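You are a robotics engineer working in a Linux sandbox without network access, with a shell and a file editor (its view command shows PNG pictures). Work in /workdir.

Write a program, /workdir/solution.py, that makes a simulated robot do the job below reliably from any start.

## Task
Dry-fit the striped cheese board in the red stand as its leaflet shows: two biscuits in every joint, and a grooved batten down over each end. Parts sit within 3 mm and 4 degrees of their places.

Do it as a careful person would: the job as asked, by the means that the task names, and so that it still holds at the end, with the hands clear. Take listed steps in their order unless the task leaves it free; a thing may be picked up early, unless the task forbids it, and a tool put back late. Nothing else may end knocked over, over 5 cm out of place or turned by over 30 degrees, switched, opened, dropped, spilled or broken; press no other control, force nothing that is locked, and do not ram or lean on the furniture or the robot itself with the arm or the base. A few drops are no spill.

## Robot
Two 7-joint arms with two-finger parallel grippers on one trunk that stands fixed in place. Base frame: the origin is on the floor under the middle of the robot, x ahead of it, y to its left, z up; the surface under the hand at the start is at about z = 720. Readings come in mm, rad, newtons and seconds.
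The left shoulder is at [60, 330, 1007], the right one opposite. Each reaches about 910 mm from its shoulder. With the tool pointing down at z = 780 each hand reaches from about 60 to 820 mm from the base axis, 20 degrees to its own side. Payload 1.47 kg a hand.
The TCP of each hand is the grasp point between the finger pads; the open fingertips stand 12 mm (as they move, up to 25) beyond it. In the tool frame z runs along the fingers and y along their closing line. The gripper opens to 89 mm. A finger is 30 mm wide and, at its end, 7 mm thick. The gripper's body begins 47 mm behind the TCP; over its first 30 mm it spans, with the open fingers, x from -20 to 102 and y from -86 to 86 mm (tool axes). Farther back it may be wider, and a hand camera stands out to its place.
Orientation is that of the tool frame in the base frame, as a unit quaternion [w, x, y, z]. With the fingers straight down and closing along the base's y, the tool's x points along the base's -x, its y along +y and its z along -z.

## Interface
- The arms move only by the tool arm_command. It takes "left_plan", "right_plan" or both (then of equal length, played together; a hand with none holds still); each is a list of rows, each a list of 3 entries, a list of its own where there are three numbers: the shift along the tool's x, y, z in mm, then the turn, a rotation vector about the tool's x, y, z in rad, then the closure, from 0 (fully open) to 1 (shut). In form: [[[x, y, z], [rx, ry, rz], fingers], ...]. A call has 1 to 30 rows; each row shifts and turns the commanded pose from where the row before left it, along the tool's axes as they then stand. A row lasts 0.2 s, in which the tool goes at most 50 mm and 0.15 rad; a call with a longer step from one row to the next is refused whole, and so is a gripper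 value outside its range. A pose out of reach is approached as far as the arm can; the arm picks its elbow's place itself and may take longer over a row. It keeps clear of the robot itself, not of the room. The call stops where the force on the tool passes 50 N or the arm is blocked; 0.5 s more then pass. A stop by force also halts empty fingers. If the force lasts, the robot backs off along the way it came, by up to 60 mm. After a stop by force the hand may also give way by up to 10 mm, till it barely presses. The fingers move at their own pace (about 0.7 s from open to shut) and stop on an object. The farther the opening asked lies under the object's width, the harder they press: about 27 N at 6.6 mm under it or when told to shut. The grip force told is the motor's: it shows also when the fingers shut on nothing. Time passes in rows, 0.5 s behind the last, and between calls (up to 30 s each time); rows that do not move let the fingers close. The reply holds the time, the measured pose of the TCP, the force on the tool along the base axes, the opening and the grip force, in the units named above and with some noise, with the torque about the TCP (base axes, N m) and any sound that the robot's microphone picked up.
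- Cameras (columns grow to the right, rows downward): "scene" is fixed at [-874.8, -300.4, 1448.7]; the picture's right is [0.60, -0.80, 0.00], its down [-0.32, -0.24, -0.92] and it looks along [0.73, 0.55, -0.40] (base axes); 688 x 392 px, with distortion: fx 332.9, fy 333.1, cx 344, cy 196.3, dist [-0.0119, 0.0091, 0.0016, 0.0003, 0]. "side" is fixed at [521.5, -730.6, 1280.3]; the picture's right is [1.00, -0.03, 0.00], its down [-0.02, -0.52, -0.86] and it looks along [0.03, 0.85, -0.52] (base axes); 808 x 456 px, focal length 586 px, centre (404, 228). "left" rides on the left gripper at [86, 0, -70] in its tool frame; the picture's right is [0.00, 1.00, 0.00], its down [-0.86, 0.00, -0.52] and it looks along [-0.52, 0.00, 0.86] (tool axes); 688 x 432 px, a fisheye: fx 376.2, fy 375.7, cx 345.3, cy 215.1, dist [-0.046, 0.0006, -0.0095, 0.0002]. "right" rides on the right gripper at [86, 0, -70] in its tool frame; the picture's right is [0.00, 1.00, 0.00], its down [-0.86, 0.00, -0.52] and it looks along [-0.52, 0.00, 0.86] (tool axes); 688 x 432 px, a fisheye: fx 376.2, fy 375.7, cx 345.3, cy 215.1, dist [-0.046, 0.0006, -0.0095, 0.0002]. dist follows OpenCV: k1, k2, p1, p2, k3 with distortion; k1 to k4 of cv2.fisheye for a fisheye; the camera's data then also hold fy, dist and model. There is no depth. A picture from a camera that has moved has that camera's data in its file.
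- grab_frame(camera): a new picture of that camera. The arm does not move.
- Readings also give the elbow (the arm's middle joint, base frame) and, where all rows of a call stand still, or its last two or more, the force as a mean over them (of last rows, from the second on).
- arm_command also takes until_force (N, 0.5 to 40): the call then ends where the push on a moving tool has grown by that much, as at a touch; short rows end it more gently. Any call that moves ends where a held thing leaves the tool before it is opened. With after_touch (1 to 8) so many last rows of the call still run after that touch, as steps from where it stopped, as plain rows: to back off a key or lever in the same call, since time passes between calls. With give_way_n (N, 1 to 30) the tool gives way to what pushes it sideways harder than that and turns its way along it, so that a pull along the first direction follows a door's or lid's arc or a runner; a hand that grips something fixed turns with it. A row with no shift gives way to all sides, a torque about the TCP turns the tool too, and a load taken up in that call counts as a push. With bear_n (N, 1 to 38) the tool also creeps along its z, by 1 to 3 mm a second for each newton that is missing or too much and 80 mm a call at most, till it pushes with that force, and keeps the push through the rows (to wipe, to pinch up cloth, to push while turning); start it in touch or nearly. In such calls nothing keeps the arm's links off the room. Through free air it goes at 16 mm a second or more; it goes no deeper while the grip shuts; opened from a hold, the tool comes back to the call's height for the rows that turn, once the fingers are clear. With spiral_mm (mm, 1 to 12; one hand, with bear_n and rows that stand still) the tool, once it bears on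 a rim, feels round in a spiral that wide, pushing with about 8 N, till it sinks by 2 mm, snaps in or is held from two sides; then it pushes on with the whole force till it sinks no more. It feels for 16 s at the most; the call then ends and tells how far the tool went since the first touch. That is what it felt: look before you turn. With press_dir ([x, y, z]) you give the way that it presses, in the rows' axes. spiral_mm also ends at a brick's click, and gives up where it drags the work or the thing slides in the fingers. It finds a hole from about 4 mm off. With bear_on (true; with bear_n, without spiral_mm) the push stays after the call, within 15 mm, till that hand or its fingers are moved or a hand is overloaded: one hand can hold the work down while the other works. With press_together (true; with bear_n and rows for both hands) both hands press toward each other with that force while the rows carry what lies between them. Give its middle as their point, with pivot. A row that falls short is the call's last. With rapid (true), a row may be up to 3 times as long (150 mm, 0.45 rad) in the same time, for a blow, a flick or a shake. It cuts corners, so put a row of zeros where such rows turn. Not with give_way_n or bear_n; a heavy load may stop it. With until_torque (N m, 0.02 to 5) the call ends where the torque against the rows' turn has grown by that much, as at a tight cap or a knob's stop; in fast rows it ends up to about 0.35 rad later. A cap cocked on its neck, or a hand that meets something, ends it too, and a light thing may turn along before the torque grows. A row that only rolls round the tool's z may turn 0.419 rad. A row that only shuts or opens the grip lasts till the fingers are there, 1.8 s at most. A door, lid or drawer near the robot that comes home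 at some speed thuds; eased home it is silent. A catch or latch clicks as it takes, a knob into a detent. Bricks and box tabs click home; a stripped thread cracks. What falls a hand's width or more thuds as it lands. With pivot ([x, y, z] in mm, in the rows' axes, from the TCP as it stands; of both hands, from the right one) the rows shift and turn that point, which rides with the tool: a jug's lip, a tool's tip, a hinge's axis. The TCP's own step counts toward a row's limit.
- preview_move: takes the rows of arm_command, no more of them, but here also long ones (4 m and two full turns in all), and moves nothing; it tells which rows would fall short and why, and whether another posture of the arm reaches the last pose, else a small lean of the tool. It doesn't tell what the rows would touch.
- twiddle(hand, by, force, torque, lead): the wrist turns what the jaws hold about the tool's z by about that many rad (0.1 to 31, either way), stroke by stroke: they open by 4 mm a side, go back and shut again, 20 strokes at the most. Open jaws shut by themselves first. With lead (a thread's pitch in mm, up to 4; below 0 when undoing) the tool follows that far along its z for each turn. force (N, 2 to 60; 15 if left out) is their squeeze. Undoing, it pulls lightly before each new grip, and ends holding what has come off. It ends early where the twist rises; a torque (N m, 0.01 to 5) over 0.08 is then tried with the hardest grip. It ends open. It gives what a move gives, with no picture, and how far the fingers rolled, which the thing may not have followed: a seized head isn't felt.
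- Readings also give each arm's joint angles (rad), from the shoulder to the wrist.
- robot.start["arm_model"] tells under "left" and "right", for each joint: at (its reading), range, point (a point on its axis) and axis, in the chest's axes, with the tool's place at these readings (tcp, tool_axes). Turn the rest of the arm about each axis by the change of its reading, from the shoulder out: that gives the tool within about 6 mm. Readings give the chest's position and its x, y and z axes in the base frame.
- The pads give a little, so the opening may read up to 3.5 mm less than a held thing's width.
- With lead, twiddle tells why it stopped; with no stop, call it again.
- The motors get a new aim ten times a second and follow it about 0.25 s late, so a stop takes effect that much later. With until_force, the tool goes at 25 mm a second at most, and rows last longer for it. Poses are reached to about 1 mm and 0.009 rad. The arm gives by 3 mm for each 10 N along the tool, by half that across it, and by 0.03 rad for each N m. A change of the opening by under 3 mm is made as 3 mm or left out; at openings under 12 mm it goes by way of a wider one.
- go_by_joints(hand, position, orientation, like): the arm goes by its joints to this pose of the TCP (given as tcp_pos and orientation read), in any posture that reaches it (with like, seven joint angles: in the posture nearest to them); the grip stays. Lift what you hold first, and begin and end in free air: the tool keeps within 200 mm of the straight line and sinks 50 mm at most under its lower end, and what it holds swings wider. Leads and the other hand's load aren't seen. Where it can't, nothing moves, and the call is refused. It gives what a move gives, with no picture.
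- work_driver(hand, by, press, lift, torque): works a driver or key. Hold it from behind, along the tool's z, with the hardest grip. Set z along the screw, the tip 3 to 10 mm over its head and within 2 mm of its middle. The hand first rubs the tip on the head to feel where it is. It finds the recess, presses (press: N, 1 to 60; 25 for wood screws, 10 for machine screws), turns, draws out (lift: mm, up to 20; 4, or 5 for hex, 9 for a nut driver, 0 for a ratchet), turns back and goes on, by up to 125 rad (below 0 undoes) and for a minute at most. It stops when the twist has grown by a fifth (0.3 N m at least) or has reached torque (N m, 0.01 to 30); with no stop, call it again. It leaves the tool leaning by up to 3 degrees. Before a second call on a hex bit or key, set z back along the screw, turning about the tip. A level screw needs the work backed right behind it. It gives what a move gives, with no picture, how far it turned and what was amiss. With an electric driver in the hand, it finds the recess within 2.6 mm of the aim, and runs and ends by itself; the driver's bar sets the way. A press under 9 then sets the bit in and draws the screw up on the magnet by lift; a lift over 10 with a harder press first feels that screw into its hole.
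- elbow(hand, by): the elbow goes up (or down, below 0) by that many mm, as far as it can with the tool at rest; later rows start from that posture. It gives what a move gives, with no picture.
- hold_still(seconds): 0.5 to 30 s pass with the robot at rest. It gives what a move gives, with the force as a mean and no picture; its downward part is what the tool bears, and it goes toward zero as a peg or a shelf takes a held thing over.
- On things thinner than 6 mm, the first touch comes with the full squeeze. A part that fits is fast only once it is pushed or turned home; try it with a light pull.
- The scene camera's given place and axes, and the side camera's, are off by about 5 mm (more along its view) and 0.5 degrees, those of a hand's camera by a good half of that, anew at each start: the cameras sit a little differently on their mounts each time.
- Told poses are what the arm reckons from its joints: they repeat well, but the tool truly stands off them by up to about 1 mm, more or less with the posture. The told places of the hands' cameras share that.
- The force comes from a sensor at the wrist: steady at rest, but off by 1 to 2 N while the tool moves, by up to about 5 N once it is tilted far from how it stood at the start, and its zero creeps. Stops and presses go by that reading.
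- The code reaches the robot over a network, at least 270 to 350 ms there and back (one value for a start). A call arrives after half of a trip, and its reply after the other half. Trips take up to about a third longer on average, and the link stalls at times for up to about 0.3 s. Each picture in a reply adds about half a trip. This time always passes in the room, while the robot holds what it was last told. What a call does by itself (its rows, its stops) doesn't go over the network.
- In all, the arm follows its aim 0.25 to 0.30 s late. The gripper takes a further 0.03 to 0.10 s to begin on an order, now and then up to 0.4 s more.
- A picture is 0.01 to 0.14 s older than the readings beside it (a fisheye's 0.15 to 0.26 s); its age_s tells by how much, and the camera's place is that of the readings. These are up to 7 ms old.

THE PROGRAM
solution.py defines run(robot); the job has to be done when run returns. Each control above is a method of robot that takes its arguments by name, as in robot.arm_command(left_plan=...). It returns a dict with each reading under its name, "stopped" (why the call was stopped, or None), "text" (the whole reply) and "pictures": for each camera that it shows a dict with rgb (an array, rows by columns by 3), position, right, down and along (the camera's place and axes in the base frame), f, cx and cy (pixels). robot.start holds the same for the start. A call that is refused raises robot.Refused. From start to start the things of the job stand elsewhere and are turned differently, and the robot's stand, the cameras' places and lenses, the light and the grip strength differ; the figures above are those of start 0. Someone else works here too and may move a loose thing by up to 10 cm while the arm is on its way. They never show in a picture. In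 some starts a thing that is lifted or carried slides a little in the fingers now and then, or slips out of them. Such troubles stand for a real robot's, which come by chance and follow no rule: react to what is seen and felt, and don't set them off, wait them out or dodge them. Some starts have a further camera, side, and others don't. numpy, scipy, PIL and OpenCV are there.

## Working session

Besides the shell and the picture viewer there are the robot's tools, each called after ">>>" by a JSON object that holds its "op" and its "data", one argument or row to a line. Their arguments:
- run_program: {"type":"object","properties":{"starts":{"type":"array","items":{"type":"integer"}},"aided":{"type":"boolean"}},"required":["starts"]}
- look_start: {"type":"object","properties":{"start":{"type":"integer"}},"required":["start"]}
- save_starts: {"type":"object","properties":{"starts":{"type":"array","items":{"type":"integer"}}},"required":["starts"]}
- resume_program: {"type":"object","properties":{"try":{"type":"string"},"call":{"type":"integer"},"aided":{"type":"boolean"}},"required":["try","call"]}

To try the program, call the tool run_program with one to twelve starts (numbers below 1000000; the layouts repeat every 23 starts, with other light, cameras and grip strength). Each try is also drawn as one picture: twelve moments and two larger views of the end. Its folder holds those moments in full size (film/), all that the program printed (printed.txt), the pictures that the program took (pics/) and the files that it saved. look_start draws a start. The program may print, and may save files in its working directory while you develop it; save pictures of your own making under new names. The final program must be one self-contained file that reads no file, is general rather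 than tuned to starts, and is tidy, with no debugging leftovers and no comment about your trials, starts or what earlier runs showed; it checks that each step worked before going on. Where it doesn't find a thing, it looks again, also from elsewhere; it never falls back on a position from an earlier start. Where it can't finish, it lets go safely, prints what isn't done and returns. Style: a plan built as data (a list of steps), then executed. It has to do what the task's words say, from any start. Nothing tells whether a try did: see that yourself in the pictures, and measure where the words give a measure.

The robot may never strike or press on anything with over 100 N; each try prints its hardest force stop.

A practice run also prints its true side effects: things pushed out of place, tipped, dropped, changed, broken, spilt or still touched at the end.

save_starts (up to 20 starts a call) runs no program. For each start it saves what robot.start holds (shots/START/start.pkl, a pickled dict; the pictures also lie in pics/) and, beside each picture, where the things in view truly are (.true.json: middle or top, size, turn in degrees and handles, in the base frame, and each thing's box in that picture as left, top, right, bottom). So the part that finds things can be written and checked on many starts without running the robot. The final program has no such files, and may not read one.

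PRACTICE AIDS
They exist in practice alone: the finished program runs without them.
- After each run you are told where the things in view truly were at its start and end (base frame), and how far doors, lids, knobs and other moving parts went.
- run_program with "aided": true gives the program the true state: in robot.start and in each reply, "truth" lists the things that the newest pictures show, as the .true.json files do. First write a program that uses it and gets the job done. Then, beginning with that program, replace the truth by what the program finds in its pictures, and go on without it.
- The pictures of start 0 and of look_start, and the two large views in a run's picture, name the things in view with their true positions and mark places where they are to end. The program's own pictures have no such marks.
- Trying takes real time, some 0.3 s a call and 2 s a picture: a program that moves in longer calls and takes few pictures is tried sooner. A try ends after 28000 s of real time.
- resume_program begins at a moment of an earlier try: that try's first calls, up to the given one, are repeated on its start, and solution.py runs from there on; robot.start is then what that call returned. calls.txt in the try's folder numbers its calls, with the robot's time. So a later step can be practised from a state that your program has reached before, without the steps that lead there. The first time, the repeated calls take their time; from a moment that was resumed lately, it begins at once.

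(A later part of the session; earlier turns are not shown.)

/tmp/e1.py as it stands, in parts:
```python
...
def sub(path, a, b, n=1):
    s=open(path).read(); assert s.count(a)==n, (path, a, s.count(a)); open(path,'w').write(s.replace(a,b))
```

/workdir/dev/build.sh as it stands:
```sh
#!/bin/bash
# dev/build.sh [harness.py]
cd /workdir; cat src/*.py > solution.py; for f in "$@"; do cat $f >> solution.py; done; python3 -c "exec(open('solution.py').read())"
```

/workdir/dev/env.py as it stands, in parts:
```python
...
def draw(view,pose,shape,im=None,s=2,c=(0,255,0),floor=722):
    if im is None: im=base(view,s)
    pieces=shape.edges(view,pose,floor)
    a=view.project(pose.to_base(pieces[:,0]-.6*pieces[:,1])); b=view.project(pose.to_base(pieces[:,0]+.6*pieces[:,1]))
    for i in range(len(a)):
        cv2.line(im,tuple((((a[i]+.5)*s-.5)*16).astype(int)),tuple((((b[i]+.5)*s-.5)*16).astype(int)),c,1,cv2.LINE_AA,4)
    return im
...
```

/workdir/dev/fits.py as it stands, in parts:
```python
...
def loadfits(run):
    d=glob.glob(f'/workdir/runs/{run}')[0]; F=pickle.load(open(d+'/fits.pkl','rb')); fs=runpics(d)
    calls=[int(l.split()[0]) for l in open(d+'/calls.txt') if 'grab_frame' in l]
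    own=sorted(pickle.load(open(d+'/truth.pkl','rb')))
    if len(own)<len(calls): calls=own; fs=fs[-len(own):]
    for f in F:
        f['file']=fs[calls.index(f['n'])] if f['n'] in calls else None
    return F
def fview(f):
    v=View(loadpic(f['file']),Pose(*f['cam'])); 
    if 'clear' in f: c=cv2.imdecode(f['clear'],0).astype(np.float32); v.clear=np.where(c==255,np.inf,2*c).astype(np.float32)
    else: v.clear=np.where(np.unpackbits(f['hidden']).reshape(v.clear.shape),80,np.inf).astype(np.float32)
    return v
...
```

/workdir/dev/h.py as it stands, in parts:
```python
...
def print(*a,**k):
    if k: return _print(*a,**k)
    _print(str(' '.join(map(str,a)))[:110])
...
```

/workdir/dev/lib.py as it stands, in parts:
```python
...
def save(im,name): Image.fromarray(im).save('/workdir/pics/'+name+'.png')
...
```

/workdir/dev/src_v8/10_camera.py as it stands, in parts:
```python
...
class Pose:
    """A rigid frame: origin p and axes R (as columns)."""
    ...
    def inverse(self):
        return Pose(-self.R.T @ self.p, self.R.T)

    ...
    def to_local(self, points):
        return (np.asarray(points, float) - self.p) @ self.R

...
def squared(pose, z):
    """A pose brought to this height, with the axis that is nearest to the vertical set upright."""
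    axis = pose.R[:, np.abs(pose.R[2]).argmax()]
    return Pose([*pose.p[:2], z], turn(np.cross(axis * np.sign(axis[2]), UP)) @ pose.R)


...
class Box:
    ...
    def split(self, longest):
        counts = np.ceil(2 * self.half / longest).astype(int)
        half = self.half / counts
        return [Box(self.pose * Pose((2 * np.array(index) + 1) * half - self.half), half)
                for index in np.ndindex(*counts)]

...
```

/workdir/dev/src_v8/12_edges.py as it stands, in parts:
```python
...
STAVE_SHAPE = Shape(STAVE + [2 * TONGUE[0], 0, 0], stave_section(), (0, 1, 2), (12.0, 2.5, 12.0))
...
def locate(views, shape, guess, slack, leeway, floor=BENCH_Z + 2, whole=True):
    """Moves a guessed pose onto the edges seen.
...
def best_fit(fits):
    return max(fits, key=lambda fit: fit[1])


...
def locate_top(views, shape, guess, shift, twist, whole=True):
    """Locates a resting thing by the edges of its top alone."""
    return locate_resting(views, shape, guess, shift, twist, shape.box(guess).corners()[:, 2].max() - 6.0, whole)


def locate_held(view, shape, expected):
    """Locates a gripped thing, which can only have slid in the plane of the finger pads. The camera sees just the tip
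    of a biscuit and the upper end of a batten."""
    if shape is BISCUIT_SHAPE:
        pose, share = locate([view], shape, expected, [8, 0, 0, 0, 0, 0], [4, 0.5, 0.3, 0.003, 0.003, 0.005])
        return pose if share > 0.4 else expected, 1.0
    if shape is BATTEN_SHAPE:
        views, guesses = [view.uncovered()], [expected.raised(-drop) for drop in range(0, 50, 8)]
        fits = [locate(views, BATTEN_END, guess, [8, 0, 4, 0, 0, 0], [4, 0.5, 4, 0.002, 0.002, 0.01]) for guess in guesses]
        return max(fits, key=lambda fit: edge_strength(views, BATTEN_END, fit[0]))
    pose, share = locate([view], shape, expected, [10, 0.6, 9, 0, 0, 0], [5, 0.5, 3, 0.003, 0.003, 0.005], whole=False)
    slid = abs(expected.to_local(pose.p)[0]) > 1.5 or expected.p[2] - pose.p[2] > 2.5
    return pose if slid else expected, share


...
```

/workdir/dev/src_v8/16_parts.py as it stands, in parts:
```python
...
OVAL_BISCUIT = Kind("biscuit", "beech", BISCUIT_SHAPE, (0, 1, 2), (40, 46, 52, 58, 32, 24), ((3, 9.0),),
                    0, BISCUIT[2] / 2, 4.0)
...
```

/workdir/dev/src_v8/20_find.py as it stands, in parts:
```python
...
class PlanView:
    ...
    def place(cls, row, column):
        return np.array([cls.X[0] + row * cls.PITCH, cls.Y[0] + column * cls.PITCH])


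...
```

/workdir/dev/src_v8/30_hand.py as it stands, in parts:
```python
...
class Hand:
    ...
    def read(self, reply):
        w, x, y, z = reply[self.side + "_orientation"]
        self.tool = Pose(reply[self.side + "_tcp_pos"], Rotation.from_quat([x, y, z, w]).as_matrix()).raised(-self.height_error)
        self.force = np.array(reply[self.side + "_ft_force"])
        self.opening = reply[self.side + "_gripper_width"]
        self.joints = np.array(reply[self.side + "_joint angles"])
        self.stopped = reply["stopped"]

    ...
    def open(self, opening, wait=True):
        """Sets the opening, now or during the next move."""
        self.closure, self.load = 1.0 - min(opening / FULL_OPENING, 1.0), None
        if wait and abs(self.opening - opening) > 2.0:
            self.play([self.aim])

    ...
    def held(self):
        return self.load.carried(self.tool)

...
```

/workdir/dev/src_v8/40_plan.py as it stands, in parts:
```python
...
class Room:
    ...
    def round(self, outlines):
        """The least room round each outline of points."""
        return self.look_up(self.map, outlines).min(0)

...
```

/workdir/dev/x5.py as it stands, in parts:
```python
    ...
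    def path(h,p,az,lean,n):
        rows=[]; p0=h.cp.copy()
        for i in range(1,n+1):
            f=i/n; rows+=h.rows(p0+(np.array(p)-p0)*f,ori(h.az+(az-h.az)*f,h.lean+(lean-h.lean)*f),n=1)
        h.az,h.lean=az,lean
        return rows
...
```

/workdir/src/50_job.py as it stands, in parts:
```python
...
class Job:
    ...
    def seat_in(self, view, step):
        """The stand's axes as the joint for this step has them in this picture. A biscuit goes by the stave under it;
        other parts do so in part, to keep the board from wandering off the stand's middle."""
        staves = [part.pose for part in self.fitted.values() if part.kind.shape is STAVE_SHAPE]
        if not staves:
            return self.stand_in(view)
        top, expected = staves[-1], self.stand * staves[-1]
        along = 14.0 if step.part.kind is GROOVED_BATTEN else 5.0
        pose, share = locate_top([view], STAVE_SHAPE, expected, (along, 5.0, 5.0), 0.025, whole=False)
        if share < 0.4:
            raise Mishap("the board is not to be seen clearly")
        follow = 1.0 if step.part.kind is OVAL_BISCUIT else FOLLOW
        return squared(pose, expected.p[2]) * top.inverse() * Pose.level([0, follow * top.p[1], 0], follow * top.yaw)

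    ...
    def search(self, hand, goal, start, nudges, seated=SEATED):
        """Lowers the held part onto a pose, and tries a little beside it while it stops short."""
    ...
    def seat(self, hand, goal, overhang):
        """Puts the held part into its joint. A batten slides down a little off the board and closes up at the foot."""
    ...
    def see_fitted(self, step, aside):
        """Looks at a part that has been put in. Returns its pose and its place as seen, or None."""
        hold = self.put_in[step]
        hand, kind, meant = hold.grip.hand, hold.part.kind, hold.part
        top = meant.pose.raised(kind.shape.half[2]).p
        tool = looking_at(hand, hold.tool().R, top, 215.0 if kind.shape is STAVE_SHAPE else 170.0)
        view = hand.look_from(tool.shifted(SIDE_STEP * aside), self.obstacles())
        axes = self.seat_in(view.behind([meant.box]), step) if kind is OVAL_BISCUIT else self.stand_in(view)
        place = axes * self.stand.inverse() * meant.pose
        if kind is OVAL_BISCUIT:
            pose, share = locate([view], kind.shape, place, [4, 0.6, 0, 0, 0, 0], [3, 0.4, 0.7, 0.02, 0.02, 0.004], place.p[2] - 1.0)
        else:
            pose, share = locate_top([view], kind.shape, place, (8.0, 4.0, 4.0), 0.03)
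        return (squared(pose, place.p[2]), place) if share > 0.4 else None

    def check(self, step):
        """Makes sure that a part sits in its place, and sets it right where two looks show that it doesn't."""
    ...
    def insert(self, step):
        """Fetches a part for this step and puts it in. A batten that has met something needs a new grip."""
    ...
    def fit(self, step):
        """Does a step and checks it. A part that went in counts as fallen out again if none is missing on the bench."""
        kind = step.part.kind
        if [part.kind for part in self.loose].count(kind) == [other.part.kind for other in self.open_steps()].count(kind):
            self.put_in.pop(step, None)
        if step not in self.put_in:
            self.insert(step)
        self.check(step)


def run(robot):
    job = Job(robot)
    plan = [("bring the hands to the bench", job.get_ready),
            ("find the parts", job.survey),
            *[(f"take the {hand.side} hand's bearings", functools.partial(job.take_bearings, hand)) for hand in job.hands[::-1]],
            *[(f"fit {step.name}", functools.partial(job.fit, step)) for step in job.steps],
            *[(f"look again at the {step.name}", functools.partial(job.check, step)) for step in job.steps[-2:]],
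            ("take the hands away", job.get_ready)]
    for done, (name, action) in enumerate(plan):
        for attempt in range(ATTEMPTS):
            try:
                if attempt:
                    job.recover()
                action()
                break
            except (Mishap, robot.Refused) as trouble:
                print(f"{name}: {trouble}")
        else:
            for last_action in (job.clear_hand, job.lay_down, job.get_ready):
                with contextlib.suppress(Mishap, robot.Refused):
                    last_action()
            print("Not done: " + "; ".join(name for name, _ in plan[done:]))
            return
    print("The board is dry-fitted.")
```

```bash
cd /workdir; cat > dev/t58.py <<'E'
# all seat_in fits: across offset, q; by step kind
exec(open('/workdir/dev/fits.py').read().split("if __name__")[0])
import collections
R=[]
for d in sorted(glob.glob('/workdir/runs/0*_start*')):
    n=int(os.path.basename(d)[:3])
    if n not in (26,30,31) and n<32: continue
    try: F=loadfits(os.path.basename(d))
    except Exception as e: continue
    for f in F:
        if f['shape']=='stave' and abs(np.array(f['slack'])[1]-5)<.01 and f['floor']>750 and np.array(f['slack'])[5]==0.025:
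            g=Pose(*f['guess']); p=Pose(*f['pose']); dd=g.inverse()*p
            R.append((os.path.basename(d),f['n'],int(round((g.p[2]-745)/34)),f['slack'][0],dd.p,dd.yaw,f['q'],g.to_local(f['cam'][0]),f))
pickle.dump(R,open('/tmp/seat.pkl','wb'))
G=collections.defaultdict(list)
for r in R: G[(r[2],r[3],abs(r[7][1])>25)].append(r)
for k in sorted(G):
    a=np.array([r[4][1] for r in G[k]]); q=np.array([r[6] for r in G[k]])
    print(k,len(a),'|across| pct',np.percentile(abs(a),[50,90,97,100]).round(1),'q pct',np.percentile(q,[0,3,10,50]).round(2))
for r in R:
    if abs(r[4][1])>2.6 or r[6]<0.6: print(r[0],r[1],'lvl',r[2],r[4].round(1),'%.0f q%.2f'%(1000*r[5],r[6]),'cam',r[7].round())
E
python3 dev/t58.py
```

```text
(0, np.float64(5.0), np.False_) 60 |across| pct [0.4 1.4 2.1 2.3] q pct [0.67 0.67 0.75 1.  ]
(0, np.float64(5.0), np.True_) 93 |across| pct [0.4 1.2 2.  2.3] q pct [0.5  0.67 0.67 0.93]
(1, np.float64(5.0), np.False_) 60 |across| pct [0.5 1.4 1.7 2.1] q pct [0.71 0.82 1.   1.  ]
(1, np.float64(5.0), np.True_) 97 |across| pct [0.4 1.2 1.5 2.1] q pct [0.67 0.67 0.67 1.  ]
(2, np.float64(5.0), np.False_) 60 |across| pct [0.4 0.9 1.6 1.7] q pct [0.67 0.73 0.85 1.  ]
(2, np.float64(5.0), np.True_) 93 |across| pct [0.4 1.3 1.6 2.1] q pct [0.62 0.67 0.67 0.92]
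(3, np.float64(5.0), np.False_) 59 |across| pct [0.4 1.  1.3 1.5] q pct [0.67 0.74 0.86 1.  ]
(3, np.float64(5.0), np.True_) 97 |across| pct [0.4 1.2 1.5 1.7] q pct [0.57 0.66 0.67 1.  ]
(4, np.float64(14.0), np.True_) 47 |across| pct [0.6 2.3 3.8 4.8] q pct [0.53 0.55 0.6  0.9 ]
026_start32 244 lvl 3 [-0.4 -0.4  0.5] -4 q0.57 cam [-10.  48. 190.]
030_start44 264 lvl 4 [ 0.4  4.8 -0. ] -4 q0.62 cam [-106.   46.  301.]
031_start51 56 lvl 0 [-1.2  0.8  0.5] 3 q0.50 cam [  5.  91. 193.]
031_start54 337 lvl 3 [-1.   0.8  0.5] -3 q0.57 cam [ 21.  47. 196.]
031_start55 252 lvl 4 [-0.9  3.  -0.8] -5 q0.58 cam [-106.   45.  292.]
031_start57 270 lvl 4 [0.  3.9 0.4] -9 q0.54 cam [-82.  45. 265.]
031_start57 386 lvl 4 [ 8.7  3.6 -0.3] -8 q0.53 cam [-110.   45.  293.]
031_start57 453 lvl 4 [0.  3.4 0.1] -7 q0.56 cam [-109.   46.  293.]
```

```bash
cd /workdir; cat > dev/t59.py <<'E'
exec(open('/workdir/dev/fits.py').read().split("if __name__")[0])
R=pickle.load(open('/tmp/seat.pkl','rb'))
for r in R:
    f=r[8]
    if r[2]!=4 or not f['file']: continue
    v=fview(f); g=Pose(*f['guess']); out=''
    for sh,s in ((0,5),(0,1.5),(-2.5,1.2),(2.5,1.2)):
        p,q=locate_top([v],STAVE_SHAPE,g*Pose([0,sh,0]),(14,s,5),0.025 if s>2 else 0.012,whole=False); d=g.inverse()*p
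        out+=' | %5.1f %4.1f %3.0f q%.2f'%(d.p[0],d.p[1],1000*d.yaw,q)
    print(r[0][:11],r[1],out)
E
python3 dev/t59.py
```

```text
030_start25 271  |  -3.3  0.3   4 q1.00 |  -3.3  0.3   4 q1.00 |  -3.3  0.3   4 q1.00 |  -3.3  0.3   4 q1.00
030_start25 309  |   0.6 -1.1   1 q1.00 |   0.6 -1.1   1 q1.00 |   0.7 -1.0   1 q1.00 |  -2.9  2.5  -7 q0.40
030_start27 247  |  -0.9  1.2  -5 q1.00 |  -0.9  1.2  -5 q1.00 |  -0.8  1.1  -3 q0.77 |  -0.9  1.2  -5 q1.00
030_start27 324  |   1.1 -0.5  -9 q0.90 |   1.1 -0.5  -9 q0.90 |   1.1 -0.5  -9 q0.90 |  -0.9  3.8  -8 q0.50
030_start29 342  |   2.1  0.3   4 q0.88 |   2.1  0.3   4 q0.88 |   2.3  0.3   4 q0.88 |   2.1  0.3   4 q0.88
030_start29 410  |   1.9  0.1   0 q0.88 |   1.9  0.1   0 q0.88 |   1.7  0.0  -2 q0.72 |   0.0  3.7  -9 q0.62
030_start35 259  |  -1.4  0.2  -1 q1.00 |  -1.4  0.2  -1 q1.00 |  -1.4  0.2  -1 q0.97 |  -2.6  4.0 -14 q0.61
030_start35 295  |   0.9 -0.4  -3 q0.97 |   0.9 -0.4  -3 q1.00 |   0.9 -0.4  -3 q0.97 |  -1.2  3.8  -2 q0.50
030_start39 263  |  -1.3  0.4   4 q0.96 |  -1.3  0.4   4 q0.96 |  -1.3  0.4   4 q0.96 |  -1.3  0.4   4 q0.96
030_start39 314  |  -1.1 -0.1  13 q0.70 |  -1.1 -0.1  13 q0.70 |  -1.1 -0.1  13 q0.70 |   1.4  2.0 -16 q0.48
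030_start44 264  |   0.4  4.8  -4 q0.62 |   0.7  1.1  -1 q0.80 |   6.9 -1.4   7 q0.15 |   0.7  1.1  -1 q0.80
030_start44 298  |   1.8  1.5 -19 q0.88 |   1.8  1.5 -19 q0.88 |  -9.6 -0.8  23 q0.29 |   0.5  2.0 -18 q0.97
030_start45 262  |  -1.0 -1.1   1 q0.92 |  -1.0 -1.1   1 q0.92 |  -1.0 -1.1   1 q0.92 |  -1.1  2.4  -6 q0.70
030_start45 373  |  -0.3 -0.6   6 q0.70 |  -0.3 -0.6   6 q0.70 |   2.1 -0.9   7 q1.00 |  -0.9  3.7   8 q0.50
030_start47 272  |  -0.0 -0.3   0 q1.00 |  -0.0 -0.3   0 q1.00 |  -0.0 -0.3   0 q1.00 |  -0.4  3.8 -13 q0.38
030_start47 309  |   2.7  0.6  -2 q1.00 |   2.7  0.6  -2 q1.00 |  -3.3 -0.5 -19 q0.45 |  -1.1  0.8  -3 q0.70
030_start48 255  |   1.4  0.1   2 q0.67 |   1.4  0.1   2 q0.67 |   1.4  0.1   2 q0.67 |   0.0  4.1   1 q0.50
030_start48 293  |  -0.9  0.9  -5 q0.67 |  -0.9  0.9  -5 q0.67 |  -1.3 -0.1 -21 q0.58 |  -0.9  0.9  -5 q0.67
030_start50 249  |  -1.5 -1.3  10 q0.83 |  -1.5 -1.3  10 q0.83 |  -1.5 -1.3  10 q0.83 |  -2.1  2.7  -4 q0.50
030_start50 292  |   1.1 -1.4  16 q1.00 |   1.1 -1.4  16 q1.00 |   1.1 -1.4  16 q1.00 |  -6.5  2.0  16 q0.47
031_start51 260  |  -0.7 -0.8   2 q0.82 |  -0.7 -0.8   2 q0.82 |  -0.7 -0.8   2 q0.97 |  -0.9  2.2  -0 q0.59
031_start51 297  |   0.3 -0.9   6 q1.00 |   0.4 -0.9   6 q1.00 |   0.3 -0.9   6 q1.00 |  -3.4  2.5  -2 q0.50
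031_start52 293  |  -0.9  0.5  -3 q1.00 |  -0.9  0.5  -3 q1.00 |  -2.0  0.8  -2 q0.88 |  -0.9  0.5  -3 q1.00
031_start52 327  |  -0.6 -0.2   1 q1.00 |  -0.6 -0.2   2 q0.97 |  -0.6 -0.2   1 q0.94 |  -2.3  3.9   0 q0.57
031_start53 309  |  -0.9  1.1   0 q0.92 |  -0.9  1.1  -0 q0.92 |  -1.1 -2.1  16 q0.31 |  -0.9  1.1   0 q0.92
031_start53 384  |   0.4  0.3  -1 q0.88 |   0.4  0.3  -1 q0.88 |   0.6  0.2  -3 q0.78 |   0.7  0.3  -1 q0.78
031_start54 381  |  -1.5  1.6  -3 q0.89 |  -1.4  1.6  -3 q0.78 |  -1.7 -1.6  11 q0.24 |   0.1  1.2  -3 q0.89
031_start54 457  |   1.8  0.7   2 q1.00 |   1.8  0.7   2 q1.00 |  -1.8 -0.2 -18 q0.55 |   1.8  0.7   2 q1.00
031_start55 252  |  -0.9  3.0  -5 q0.58 |  -0.6 -0.5   2 q0.97 |  -0.6 -0.5   2 q0.97 |  -0.8  2.7 -14 q0.67
031_start55 294  |   1.3  1.7 -16 q1.00 |   1.3  1.7 -16 q1.00 | -10.6 -0.6  17 q0.42 |   1.3  1.7 -16 q1.00
031_start56 274  |  -0.2  0.2  -1 q0.90 |  -0.2  0.2  -1 q0.90 |  -2.1  0.6  -1 q0.88 |  -0.0  4.2  -2 q0.47
031_start56 308  |  -0.3  1.9  -4 q0.97 |  -0.3  1.9  -5 q0.97 |  -7.9 -1.9   7 q0.12 |  -0.3  1.9  -4 q0.97
031_start57 270  |   0.0  3.9  -9 q0.54 |  -0.5  0.0  -7 q1.00 |   0.0  0.1  -6 q0.93 |  -7.8  4.0  -9 q0.50
031_start57 386  |   8.7  3.6  -8 q0.53 |   9.7 -0.1  -6 q0.82 |   9.8 -0.1  -5 q0.82 |   8.7  3.6  -8 q0.53
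031_start57 453  |   0.0  3.4  -7 q0.56 |   9.6 -0.3  -5 q0.64 |  11.3 -0.3  -4 q0.45 |   7.7  3.7  -7 q0.50
031_start57 499  |  13.1  0.2 -13 q0.83 |  13.1  0.2 -13 q0.83 |  13.1 -0.8  13 q0.40 |  -4.3  0.5 -11 q0.83
031_start57 606  |  -2.8  0.3  -5 q0.83 |  -2.8  0.3  -5 q0.83 |   0.0 -1.6 -34 q0.37 |  -2.8  0.3  -5 q0.83
031_start58 276  |  -1.1  1.5   4 q0.75 |  -1.1  1.5   4 q0.75 |   6.3 -2.2  -6 q0.27 |  -1.1  1.5   4 q0.75
031_start58 310  |   1.6 -0.6   7 q0.90 |   1.6 -0.6   7 q0.90 |  -0.1 -0.3   6 q0.70 |  -1.1  3.1   8 q0.55
031_start59 441  |  -2.2 -0.3   2 q0.88 |  -2.2 -0.3   2 q0.88 |  -2.2 -0.3   2 q0.88 |  -0.0  4.1   1 q0.54
031_start59 473  |  -1.1 -0.4   1 q0.60 |  -1.1 -0.4   1 q0.60 |   1.1 -0.7   2 q0.88 |  -2.0  3.7   5 q0.59
031_start60 257  |  -2.0  0.2   4 q1.00 |  -2.0  0.2   4 q1.00 |  -0.3 -0.2   4 q1.00 |  -0.7  3.2 -11 q0.77
031_start60 293  |   0.1 -0.5  -0 q1.00 |   0.1 -0.5  -0 q1.00 |   0.1 -0.5  -0 q1.00 |  -1.0  4.1  -2 q0.50
031_start61 260  |   2.2 -0.7  -1 q0.96 |   2.1 -0.7  -1 q0.96 |   2.1 -0.7  -1 q0.96 |   1.8  3.2  -9 q0.62
031_start61 308  |  -0.5  0.0  -2 q0.67 |  -0.5  0.0  -2 q0.67 |  -0.5  0.0  -2 q0.67 |  -1.0  3.5 -16 q0.50
031_start62 322  |   0.1 -1.1  -1 q1.00 |   0.1 -1.1  -1 q0.96 |   0.0 -1.1  -1 q1.00 |  -0.6  2.6  -7 q0.58
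031_start62 355  |  -0.6  0.1  -2 q0.60 |  -0.6  0.1  -2 q0.60 |  -0.6  0.1  -2 q0.60 |  -0.2  3.5 -18 q0.44
```

```bash
cd /workdir; cat > dev/t60.py <<'E'
exec(open('/workdir/dev/fits.py').read().split("if __name__")[0])
R=pickle.load(open('/tmp/seat.pkl','rb')); n=0
for r in R[::2]:
    f=r[8]
    if r[2]==4 or not f['file']: continue
    v=fview(f); g=Pose(*f['guess']); n+=1
    p,q=locate_top([v],STAVE_SHAPE,g,(5,1.5,5),0.012,whole=False); d=g.inverse()*p
    if q>=r[6] and np.abs(d.p-r[4])[:2].max()>0.6: print(r[0],r[1],r[4].round(1),'%.2f'%r[6],d.p.round(1),'%.2f'%q)
print(n)
import collections,re
Q=collections.defaultdict(list)
for d in sorted(glob.glob('/workdir/runs/03*_start*')+glob.glob('/workdir/runs/026_start*')):
    L=open(d+'/log.txt').read().split('\n')
    for a,b in zip(L,L[1:]):
        if ' check ' in b and 'MISHAP' not in b and ' fit ' in a:
            k=a.split()[3]; q=float(re.search(r'q(\d\.\d\d)',a).group(1)); o=re.search(r'check \[(.*)\]',b)
            o=np.array(o.group(1).split(),float) if o else np.full(3,np.nan)
            Q[k].append((q,abs(o[1]),os.path.basename(d),a.split()[0]))
for k,v in Q.items():
    q=np.array([x[0] for x in v]); a=np.array([x[1] for x in v])
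    print(k,len(v),'q',np.percentile(q,[0,1,3,10,50]).round(2),'across',np.nanpercentile(a,[50,90,99,100]).round(1),[x for x in v if x[0]<0.6 or x[1]>2])
E
python3 dev/t60.py
```

```text
310
stave 161 q [0.42 0.63 0.67 0.83 0.97] across [0.6 1.1 2.  4.2] [(0.95, np.float64(2.7), '030_start47', '195'), (0.58, np.float64(0.3), '031_start54', '32'), (0.42, np.float64(4.2), '031_start54', '46')]
biscuit 261 q [0.  0.  0.5 0.5 1. ] across [0.6 1.  1.3 1.5] [(0.5, np.float64(0.4), '026_start12', '117'), (0.5, np.float64(0.4), '026_start29', '331'), (0.5, np.float64(0.2), '026_start31', '116'), (0.5, np.float64(0.2), '026_start32', '232'), (0.5, np.float64(0.0), '026_start34', '270'), (0.5, np.float64(0.1), '026_start34', '353'), (0.5, np.float64(0.1), '026_start35', '226'), (0.5, np.float64(1.0), '026_start37', '125'), (0.5, np.float64(0.2), '030_start25', '239'), (0.5, np.float64(0.3), '030_start27', '117'), (0.5, np.float64(0.5), '030_start27', '220'), (0.5, np.float64(0.3), '030_start29', '106'), (0.5, np.float64(0.8), '030_start29', '123'), (0.5, np.float64(0.3), '030_start35', '209'), (0.0, np.float64(nan), '030_start39', '111'), (0.5, np.float64(0.5), '030_start39', '115'), (0.5, np.float64(0.6), '030_start39', '132'), (0.5, np.float64(1.1), '030_start39', '218'), (0.5, np.float64(0.1), '030_start39', '220'), (0.5, np.float64(1.0), '030_start44', '218'), (0.5, np.float64(0.0), '030_start45', '125'), (0.5, np.float64(0.0), '030_start45', '213'), (0.5, np.float64(0.9), '030_start47', '55'), (0.5, np.float64(0.2), '030_start47', '126'), (0.5, np.float64(0.3), '030_start47', '240'), (0.5, np.float64(0.4), '030_start50', '222'), (0.0, np.float64(nan), '031_start51', '211'), (0.0, np.float64(nan), '031_start52', '67'), (0.0, np.float64(nan), '031_start52', '71'), (0.5, np.float64(0.7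), '031_start53', '282'), (0.5, np.float64(0.3), '031_start55', '120'), (0.5, np.float64(0.7), '031_start59', '271'), (0.5, np.float64(0.5), '031_start62', '107'), (0.5, np.float64(0.2), '031_start62', '224'), (0.5, np.float64(0.2), '031_start62', '241')]
batten 126 q [0.14 0.38 0.57 0.88 1.  ] across [0.5 1.2 2.3 2.4] [(1.0, np.float64(2.4), '030_start35', '323'), (0.38, np.float64(nan), '031_start57', '622'), (0.14, np.float64(nan), '031_start57', '624'), (0.38, np.float64(nan), '031_start57', '626'), (0.44, np.float64(2.4), '031_start57', '644')]
```

```bash
cd /workdir; grep -v "travel\|settle\|posture\|! arm" runs/031_start54/log.txt | awk '$1>=14 && $1<=100' | sed -E 's/ +/ /g' | cut -c1-130 | head -70; S=2 W=520 H=900 python3 dev/fits.py 031_start54 32 46
```

```text
 16 47.0 fit stand pic 16 d[ 0.5 -1. 0.3] r[-0. -1. 5.] q1.00 
 16 47.0 STEP stave 1, the slotted walnut stave
 18 51.8 fit stave pic 18 d[-0.5 -1. -0.1] r[-0. -0. -6.] q0.94 
 20 54.1 fit stave pic 20 d[ 0. -0. -1.] r[ 0. -0. -0.] q0.96 
 20 54.1 take slotted walnut stave [670.7 267.9 737. ] yaw 2.8 left tilt 0
 21 57.1 feel False [-0.7 0.6 0.3] f [-0.8 2.6 -1. ] w 29.6
 22 58.5 shut w 18.0 f [-1.1 2.5 -0.9] err [-0.7 0.6 0.7]
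 25 64.6 fit stave pic 25 d[13.7 0.1 -0.5] r[ 0. -0. 2.] q0.75 
 25 64.6 fit stand pic 25 d[ 0. 0.8 -0. ] r[ 0. -0. -3.] q1.00 
 25 64.6 aim [ 0. 0.8 -0. ] -3 over 0.0
 28 71.8 feel True [ 0.5 -0.2 5.5] f [-1.2 -1.4 2.7] w 18.0
 28 71.8 lower -> -0.6
 32 76.1 fit stand pic 32 d[-0.1 0.2 -0.1] r[-0. -0. -3.] q1.00 
 32 76.1 fit stave pic 32 d[7.5 0.3 0.1] r[ 0. -0. 0.] q0.58 
 32 76.1 check [-7.5 -0.3 0. ]
 34 78.3 fit stand pic 34 d[ 0. 0.5 -1. ] r[-1. -0. -3.] q0.96 
 34 78.3 fit stave pic 34 d[ 7.7 0.6 -0.1] r[-0. 0. 1.] q0.83 
 34 78.3 check [-7.7 -0.5 0. ]
 36 83.2 feel False [-0.9 0.1 -0.3] f [-1.4 -1.2 2.3] w 30.4
 37 84.5 shut w 18.0 f [-1.4 -1. 2.5] err [-0.9 0.1 -0.1]
 42 92.2 feel True [ 3.1 0.9 17.8] f [-1.6 -0.9 2.7] w 18.0
 42 92.2 lower -> 11.8
 46 96.4 fit stand pic 46 d[-0.2 0.3 0.1] r[ 0. 0. -2.] q1.00 
 46 96.4 fit stave pic 46 d[ 8.1 4.2 -0. ] r[-0. 0. -1.] q0.42 
 46 96.4 check [-8.1 -4.2 0. ]
 48 98.8 fit stand pic 48 d[-0.8 0.9 -1.1] r[-1. -1. -3.] q1.00 
 48 98.8 fit stave pic 48 d[7.6 1.4 0.3] r[0. 1. 3.] q0.67 
 48 98.8 check [-7.6 -1.4 0. ]
 50 103.2 feel True [-1.5 -0.1 19.5] f [-1.3 -1. 2.9] w 30.4
 50 103.2 MISHAP in check the left hand met something on its way down to the slotted walnut stave
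 50 103.2 RECOVER left [728.3 6.8 791. ] az-90 pi0 le38 w 30.4
 74 152.1 find stave [718. 20.8 739.1] like 0.97
 74 152.1 SURVEY stand [725.8 0.1 730. ] 90.2 [('pla', [780.0, 353.0, 737.0], 0), ('map', [592.0, 136.0, 737.0], 18), ('map', [718
 74 152.1 STEP stave 1, the slotted walnut stave
 85 182.9 find stave [720.1 19.4 746.4] like 1.13
 85 182.9 fit stave pic 79 d[1.1 0.8 0.3] r[15. -6. -0.] q0.76 
 85 182.9 fit stave pic 79 d[ 0. -0. -0.] r[-0. 0. -0.] q0.76 
 85 182.9 fit stave pic 79 d[ 1.1 -1.6 0.6] r[-91. -3. -1.] q0.45 
 85 182.9 fit stave pic 79 d[ 0. 0. -0.] r[ 1. 0. -0.] q0.43 
 85 182.9 fit stave pic 79 d[1. 4.3 2.1] r[149. -3. -1.] q0.43 
 85 182.9 fit stave pic 79 d[ 0. -0. -0.] r[ 0. -0. 0.] q0.44 
 85 182.9 fit stave pic 79 d[-0.4 -1.1 0.3] r[-4. 2. 8.] q0.42 
 85 182.9 fit stave pic 79 d[ 0. 0.1 -0.1] r[2. 1. 1.] q0.41 
 85 182.9 fit stave pic 79 d[ 0.9 -3.1 -3.3] r[95. -1. -3.] q0.41 
 85 182.9 fit stave pic 79 d[ 0. -0.8 -0.2] r[-37. 3. 1.] q0.37 
 85 182.9 fit stave pic 79 d[ 0.5 0. -2.2] r[-7. -0. 4.] q0.34 
 85 182.9 fit stave pic 79 d[ 3.2 4.7 -0.9] r[-2. -1. -5.] q0.24 
 85 182.9 fit stave pic 79 d[-0.5 1. -1.3] r[-2. 4. -4.] q0.41 
 85 182.9 sharpened d[1.1 0.8 0.3] r[15. -6. -0.] like 1.12
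 85 182.9 STUDIED slotted [720.2 18.3 747.2] up[0.0, 0.91, 0.42] yaw-90
 88 199.4 feel True [1.2 0.2 7.2] f [ 0.1 0.1 -0.3] w 0.0
 90 205.3 feel False [-0.4 -0.4 -0.3] f [-0.4 1.2 -0.5] w 0.0
 91 206.8 DRAGGED [-99.8 -21.2 0. ] slotted [620. -3.3 747.2] up[0.0, 0.91, 0.42] yaw-90
 100 222.1 find stave [687.7 6.7 748.9] like 1.29
 100 222.1 fit stave pic 94 d[-2.4 -0.3 0.9] r[154. -6. 10.] q0.62 
 100 222.1 fit stave pic 94 d[-0.2 0.1 -0. ] r[ 1. 0. -1.] q0.86 
 100 222.1 fit stave pic 94 d[-2.5 0.2 0.9] r[-282. -4. 10.] q0.74 
 100 222.1 fit stave pic 94 d[-0.1 0. -0. ] r[ 1. 0. -0.] q0.86 
 100 222.1 fit stave pic 94 d[-1.4 1.7 2.9] r[215. -13. 14.] q0.44 
 100 222.1 fit stave pic 94 d[-1.2 -0.2 -0.1] r[ 6. -2. 4.] q0.50 
 100 222.1 fit stave pic 94 d[-0.8 3.6 -2.4] r[-250. 5. 17.] q0.42 
 100 222.1 fit stave pic 94 d[-0.7 0.2 -0.2] r[13. -1. 2.] q0.41 
 100 222.1 fit stave pic 94 d[-0.7 -1.5 -0.3] r[ 2. -15. 3.] q0.31 
 100 222.1 fit stave pic 94 d[-2.3 0. -0. ] r[ 4. 3. -3.] q0.38 
 100 222.1 fit stave pic 94 d[ 0.4 -3.9 0.7] r[-1. 2. -0.] q0.39 
 100 222.1 fit stave pic 94 d[0. 0.7 0.1] r[ 3. 18. 4.] q0.53 
 100 222.1 sharpened d[-2.6 -0.2 0.9] r[155. -6. 9.] like 1.07
 100 222.1 STUDIED slotted [686.7 9.2 748.5] up[0.03, 0.94, -0.35] yaw-85
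```

View /workdir/pics/a.png

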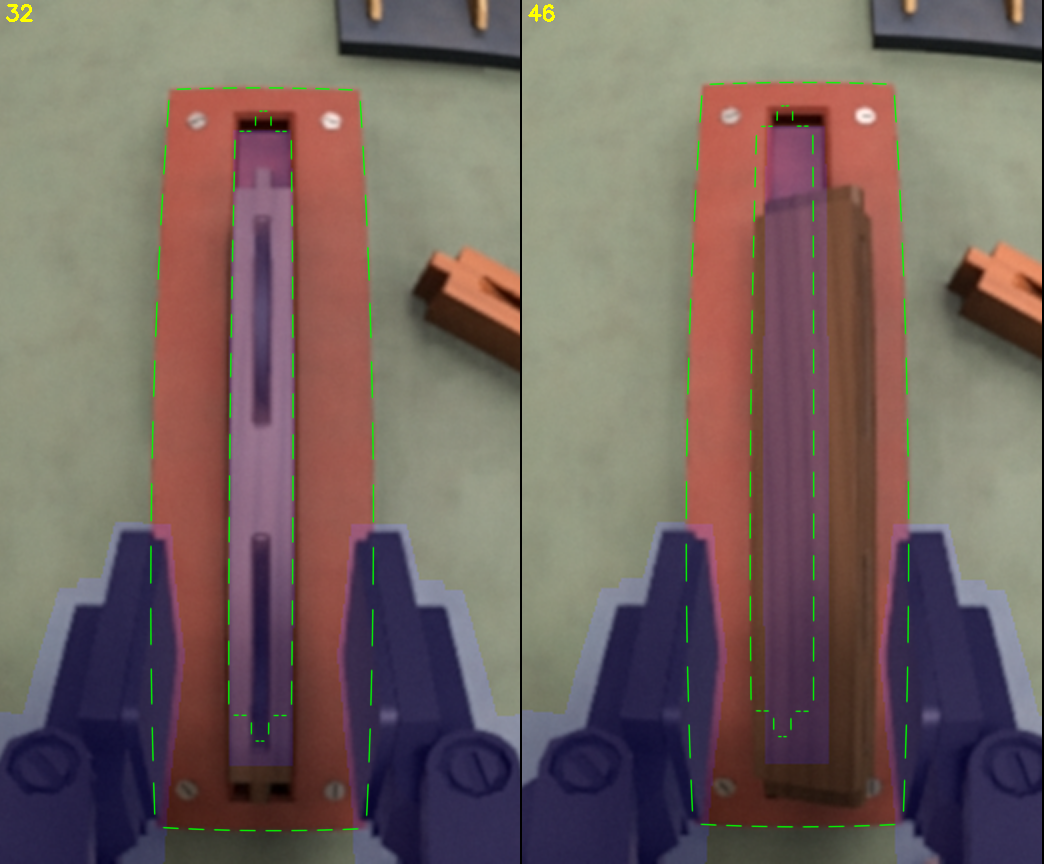

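```bash
cd /workdir; cat > dev/t61.py <<'E'
exec(open('/workdir/dev/fits.py').read().split("if __name__")[0])
R=[]
for d in sorted(glob.glob('/workdir/runs/0*_start*')):
    n=int(os.path.basename(d)[:3])
    if n not in (26,30,31) and n<32: continue
    try: F=loadfits(os.path.basename(d))
    except Exception as e: continue
    for f in F:
        if f['shape']=='stave' and list(f['slack'][:3])==[10,0.6,9]:
            g=Pose(*f['guess']); p=Pose(*f['pose']); R.append((os.path.basename(d),f['n'],(g.inverse()*p).p,f['q'],f))
pickle.dump(R,open('/tmp/held.pkl','wb')); print(len(R))
for r in R:
    if abs(r[2][0])>1.5 or abs(r[2][2])>2.5 or r[3]<0.6: print(r[0],r[1],r[2].round(1),'%.2f'%r[3])
F=loadfits('031_start54'); f=[f for f in F if f['n']==25][0]; v=fview(f)
im=draw(v,Pose(*f['pose']),STAVE_SHAPE,None,s=2); im2=draw(v,Pose(*f['guess']),STAVE_SHAPE,None,s=2)
save(hst([im[:,400:950],im2[:,400:950]]),'a')
E
python3 dev/t61.py
```

```text
152
026_start34 26 [ 0.2  0.1 -1.2] 0.50
030_start44 38 [-0.9 -0.1 -3.1] 0.93
031_start54 25 [13.7  0.1 -0.5] 0.75
031_start57 26 [ 1.5  0.1 -2.4] 1.00
031_start57 78 [-1.  -0.1 -4.4] 0.67
031_start58 25 [ 0.1  0.1 -5. ] 0.67
031_start59 56 [ -1.4  -0.  -19.4] 0.67
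031_start59 130 [ 0.4  0.2 -0.8] 0.50
031_start61 36 [-1.5 -0.1 -1.9] 0.83
```

View /workdir/pics/a.png

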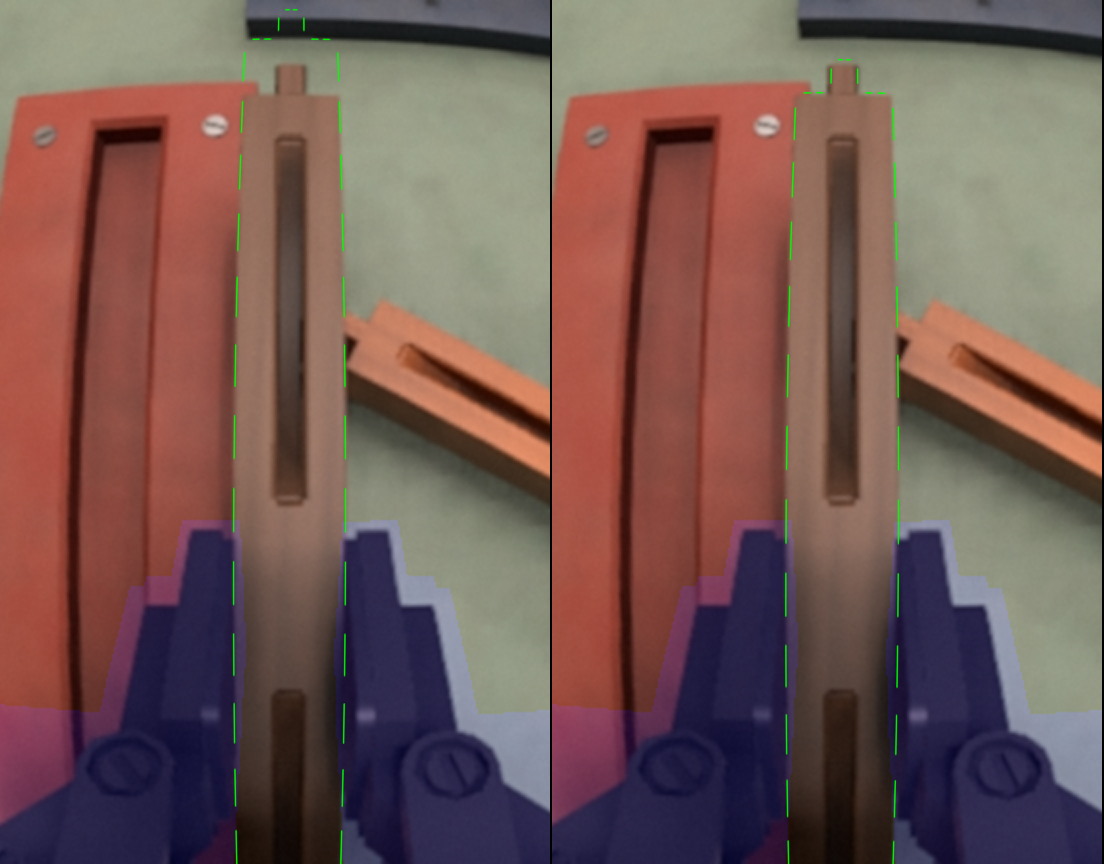

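```bash
cd /workdir; cat > dev/t62.py <<'E'
exec(open('/workdir/dev/fits.py').read().split("if __name__")[0])
R=pickle.load(open('/tmp/held.pkl','rb')); Q=[]
for r in R:
    f=r[4]
    if not f['file']: continue
    v=fview(f); g=Pose(*f['guess'])
    p,q=locate([v],STAVE_SHAPE,g,[2,0.6,9,0,0,0],[5,0.5,3,0.003,0.003,0.005]); d=(g.inverse()*p).p; Q.append(q)
    # a real slide of 7 along
    p2,q2=locate([v],STAVE_SHAPE,g*Pose([7*(-1)**len(Q),0,0]),[2,0.6,9,0,0,0],[5,0.5,3,0.003,0.003,0.005]); d2=(g.inverse()*p2).p
    if q<0.6 or np.abs(d-r[2]).max()>1 or (q2>0.6 and abs(d2[0])>2): print(r[0],r[1],r[2].round(1),'%.2f'%r[3],'|',d.round(1),'%.2f'%q,'|',d2.round(1),'%.2f'%q2)
print(np.percentile(Q,[0,3,10,50]))
E
python3 dev/t62.py
```

```text
026_start12 25 [-0.2  0.1 -0.5] 0.67 | [-0.2  0.1 -0.5] 0.67 | [-10.9   0.1   0.6] 0.93
026_start29 78 [ 0.6 -0.3 -1. ] 0.67 | [ 0.6 -0.3 -1. ] 0.67 | [-5.9 -0.3 -0.5] 0.86
026_start31 25 [ 0.   0.1 -0.7] 0.94 | [ 1.3  0.2 -1.9] 0.93 | [ 9.8  0.1 -0.6] 0.33
026_start31 378 [ 0.1 -0.1 -0.5] 0.83 | [ 0.1 -0.1 -0.5] 0.83 | [ 8.  -0.1 -0. ] 0.83
026_start32 89 [ 0.5  0.1 -0.1] 0.67 | [ 0.5  0.1 -0.2] 0.67 | [5.3 0.1 0.1] 1.00
026_start34 26 [ 0.2  0.1 -1.2] 0.50 | [ 0.2  0.1 -1.2] 0.50 | [ 0.2  0.1 -1.2] 0.67
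026_start37 25 [-0.7  0.1 -1.4] 0.67 | [-0.7  0.1 -1.4] 0.67 | [7.9 0.2 0. ] 0.67
026_start37 84 [-0.9  0.  -1.1] 0.93 | [-0.9  0.  -1.1] 0.93 | [-5.4  0.  -0.8] 1.00
026_start37 257 [-0.  -0.2 -0.2] 1.00 | [-0.  -0.2 -0.2] 1.00 | [ 9.3 -0.1  0.6] 0.83
026_start39 80 [0.1 0.2 0.1] 0.93 | [0.1 0.2 0.1] 0.93 | [6.1 0.2 1.2] 0.93
030_start25 94 [-0.5 -0.1 -0.3] 0.67 | [-0.5 -0.1 -0.3] 0.67 | [-3.8 -0.   0.5] 0.83
030_start27 74 [ 0.1  0.1 -0.9] 0.67 | [ 0.1  0.1 -0.9] 0.67 | [4.8 0.2 0.3] 1.00
030_start29 81 [ 0.2 -0.2 -1.2] 0.67 | [ 0.2 -0.2 -1.2] 0.67 | [-7.  -0.3 -0.7] 0.88
030_start29 257 [-1.1  0.2  0.7] 0.83 | [-1.1  0.2  0.7] 0.83 | [ 8.9  0.1 -0.5] 0.67
030_start39 31 [ 0.2  0.  -1.4] 0.67 | [ 0.2  0.  -1.4] 0.67 | [10.4 -0.1 -0.3] 0.67
030_start44 38 [-0.9 -0.1 -3.1] 0.93 | [-0.9 -0.1 -3.1] 0.93 | [-7.5 -0.1 -0.9] 0.83
030_start47 25 [-1.   0.1 -1.6] 0.93 | [-1.   0.1 -1.6] 0.93 | [-6.2  0.1 -0.6] 0.94
030_start48 79 [-0.7 -0.  -0.9] 0.67 | [-0.7 -0.  -0.9] 0.67 | [-4.7 -0.   0.1] 1.00
030_start48 234 [-1.2 -0.1  0.8] 0.83 | [-1.2 -0.1  0.8] 0.83 | [ 8.5 -0.1 -0.7] 0.67
030_start50 25 [-0.9  0.2 -1.6] 0.93 | [-0.9  0.2 -1.6] 0.93 | [-6.6  0.1  0.3] 0.83
031_start51 28 [ 0.7 -0.2  0.2] 0.67 | [ 0.7 -0.2  0.2] 0.67 | [ 6.6 -0.1  1.7] 0.88
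031_start51 82 [ 0.2 -0.   0.8] 0.67 | [ 0.2 -0.   0.8] 0.67 | [-4.  -0.   1.4] 1.00
031_start52 25 [-0.5  0.1 -0.9] 0.67 | [-0.5  0.1 -0.9] 0.67 | [-7.3  0.1  0.8] 0.83
031_start53 291 [0.1 0.1 0.7] 0.67 | [0.1 0.1 0.7] 0.67 | [ 5.1  0.1 -0. ] 0.67
031_start54 25 [13.7  0.1 -0.5] 0.75 | [ 0.7  0.2 -2.1] 0.86 | [ 0.7  0.2 -2.1] 0.86
031_start54 148 [ 0.5  0.  -0.6] 0.67 | [ 0.5  0.  -0.6] 0.67 | [7.6 0.1 0.6] 0.67
031_start54 202 [ 0.4 -0.1  0.6] 0.67 | [ 0.4 -0.1  0.6] 0.67 | [-6.6 -0.1  1.2] 0.87
031_start54 365 [-1.2 -0.2  1.1] 0.67 | [-1.2 -0.2  1.1] 0.67 | [10.2 -0.   0.6] 0.83
031_start55 78 [ 0.5  0.  -1.4] 0.67 | [ 0.5  0.  -1.3] 0.67 | [ 5.5  0.1 -0.2] 1.00
031_start55 234 [0.7 0.1 0.2] 0.86 | [0.7 0.1 0.2] 0.86 | [-9.8 -0.  -0.3] 0.67
031_start58 79 [ 0.  -0.1  0.6] 0.67 | [ 0.  -0.1  0.6] 0.67 | [-6.  -0.1  0.3] 1.00
031_start58 260 [-0.9 -0.1  1.5] 1.00 | [-0.9 -0.1  1.5] 1.00 | [ 9.6 -0.1  1.2] 0.67
031_start59 25 [-0.3  0.1 -0.5] 0.93 | [-0.3  0.1 -0.5] 0.93 | [-6.6  0.1  0.1] 1.00
031_start59 56 [ -1.4  -0.  -19.4] 0.67 | [ -6.5  -0.  -19. ] 0.67 | [ -1.5   0.  -19.6] 0.67
031_start59 130 [ 0.4  0.2 -0.8] 0.50 | [ 0.4  0.2 -0.8] 0.50 | [ 0.4  0.2 -0.8] 0.50
031_start60 76 [-0.4 -0.1 -0.2] 0.67 | [-0.4 -0.1 -0.2] 0.67 | [-7.7 -0.1  0.6] 0.88
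031_start60 239 [-0.8 -0.   0.8] 1.00 | [-0.8 -0.   0.8] 1.00 | [11.8  0.   0.7] 0.67
031_start61 36 [-1.5 -0.1 -1.9] 0.83 | [-1.5 -0.1 -1.9] 0.83 | [-7.7 -0.1 -1.3] 0.67
031_start61 244 [ 0.9 -0.   0.3] 0.83 | [ 0.9 -0.   0.3] 0.83 | [-7.5 -0.1 -1.1] 0.94
031_start62 292 [ 0.2 -0.2  0.4] 0.67 | [ 0.2 -0.2  0.4] 0.67 | [ 4.3 -0.1  0.7] 0.83
[0.5  0.67 0.67 0.67]
```

```bash
cd /workdir; python3 - <<'E'
exec(open('/tmp/e1.py').read())
sub('src/12_edges.py','''    pose, share = locate([view], shape, expected, [10, 0.6, 9, 0, 0, 0], [5, 0.5, 3, 0.003, 0.003, 0.005], whole=False)
''','''    pose, share = best_fit(locate([view], shape, expected, [along, 0.6, 9, 0, 0, 0], [5, 0.5, 3, 0.003, 0.003, 0.005], whole=whole)
                           for along, whole in ((10, False), (2, True)))
''')
sub('src/50_job.py','''        pose, share = locate_top([view], STAVE_SHAPE, expected, (along, 5.0, 5.0), 0.025, whole=False)
''','''        pose, share = best_fit(locate_top([view], STAVE_SHAPE, expected, (along, across, 5.0), twist, whole=False)
                               for across, twist in ((1.5, 0.012), (5.0, 0.025)))  # the joint below may outshine the top
''')
sub('src/50_job.py','''        return (squared(pose, place.p[2]), place) if share > 0.4 else None''','''        return (squared(pose, place.p[2]), place) if share > (0.4 if kind is OVAL_BISCUIT else 0.6) else None''')
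sub('src/50_job.py','''            self.insert(step)
        self.check(step)

''','''            self.insert(step)
        self.check(step)

    def look_over(self):
        """Makes sure that neither batten has pushed the other out of its place."""
        for step in sorted(self.steps[-2:], key=lambda step: step in self.fitted):
            self.fitted.pop(step, None)
            self.fit(step)

''')
sub('src/50_job.py','''            *[(f"look again at the {step.name}", functools.partial(job.check, step)) for step in job.steps[-2:]],
''','''            ("look the battens over", job.look_over),
''')
E
grep -n "fitted" src/50_job.py
```

```text
50:        self.fitted = {}  # for each step done, its part as seen, in the stand's axes
60:        return [self.fitted.get(step, step.part).carried(self.stand) for step in self.put_in if step is not without]
63:        return [step for step in self.steps if step not in self.fitted]
108:        """The kinds of the parts that are neither fitted nor known on the bench, largest first."""
310:            if step not in self.fitted and part and part.kind.shape is STAVE_SHAPE:
364:        that, it is first laid between the hands or slid into the open. Returns the hold by which it can be fitted."""
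442:        staves = [part.pose for part in self.fitted.values() if part.kind.shape is STAVE_SHAPE]
504:    def see_fitted(self, step, aside):
527:                look = self.see_fitted(step, aside) if len(looks) < 2 else None
532:                        self.fitted[step] = Part(kind, Pose(step.part.pose.p + offset, turn(twist) @ step.part.pose.R))
596:        for step in sorted(self.steps[-2:], key=lambda step: step in self.fitted):
597:            self.fitted.pop(step, None)
624:    print("The board is dry-fitted.")
```

```bash
cd /workdir; dev/build.sh; python3 dev/fake.py 0 11 19 | cut -c1-80; dev/build.sh dev/h.py
```

```text
The board is dry-fitted.
0 t 506 cpu 8 Jr-0.1*left_biscuit_of_joint_ Jl-0.1 Jl-0.1 Jl-0.1 Pbat[570.   0.]
The board is dry-fitted.
11 t 477 cpu 8 Jr-0.1 Jr-0.1*left_biscuit_of_joint_ Jr-0.1 Jr-0.1 Jr-0.1*left_ba
The board is dry-fitted.
19 t 551 cpu 10 Jl-0.1*stave_2,_the_maple_sta Jr-0.1*right_biscuit_of_joint Jr-0
```

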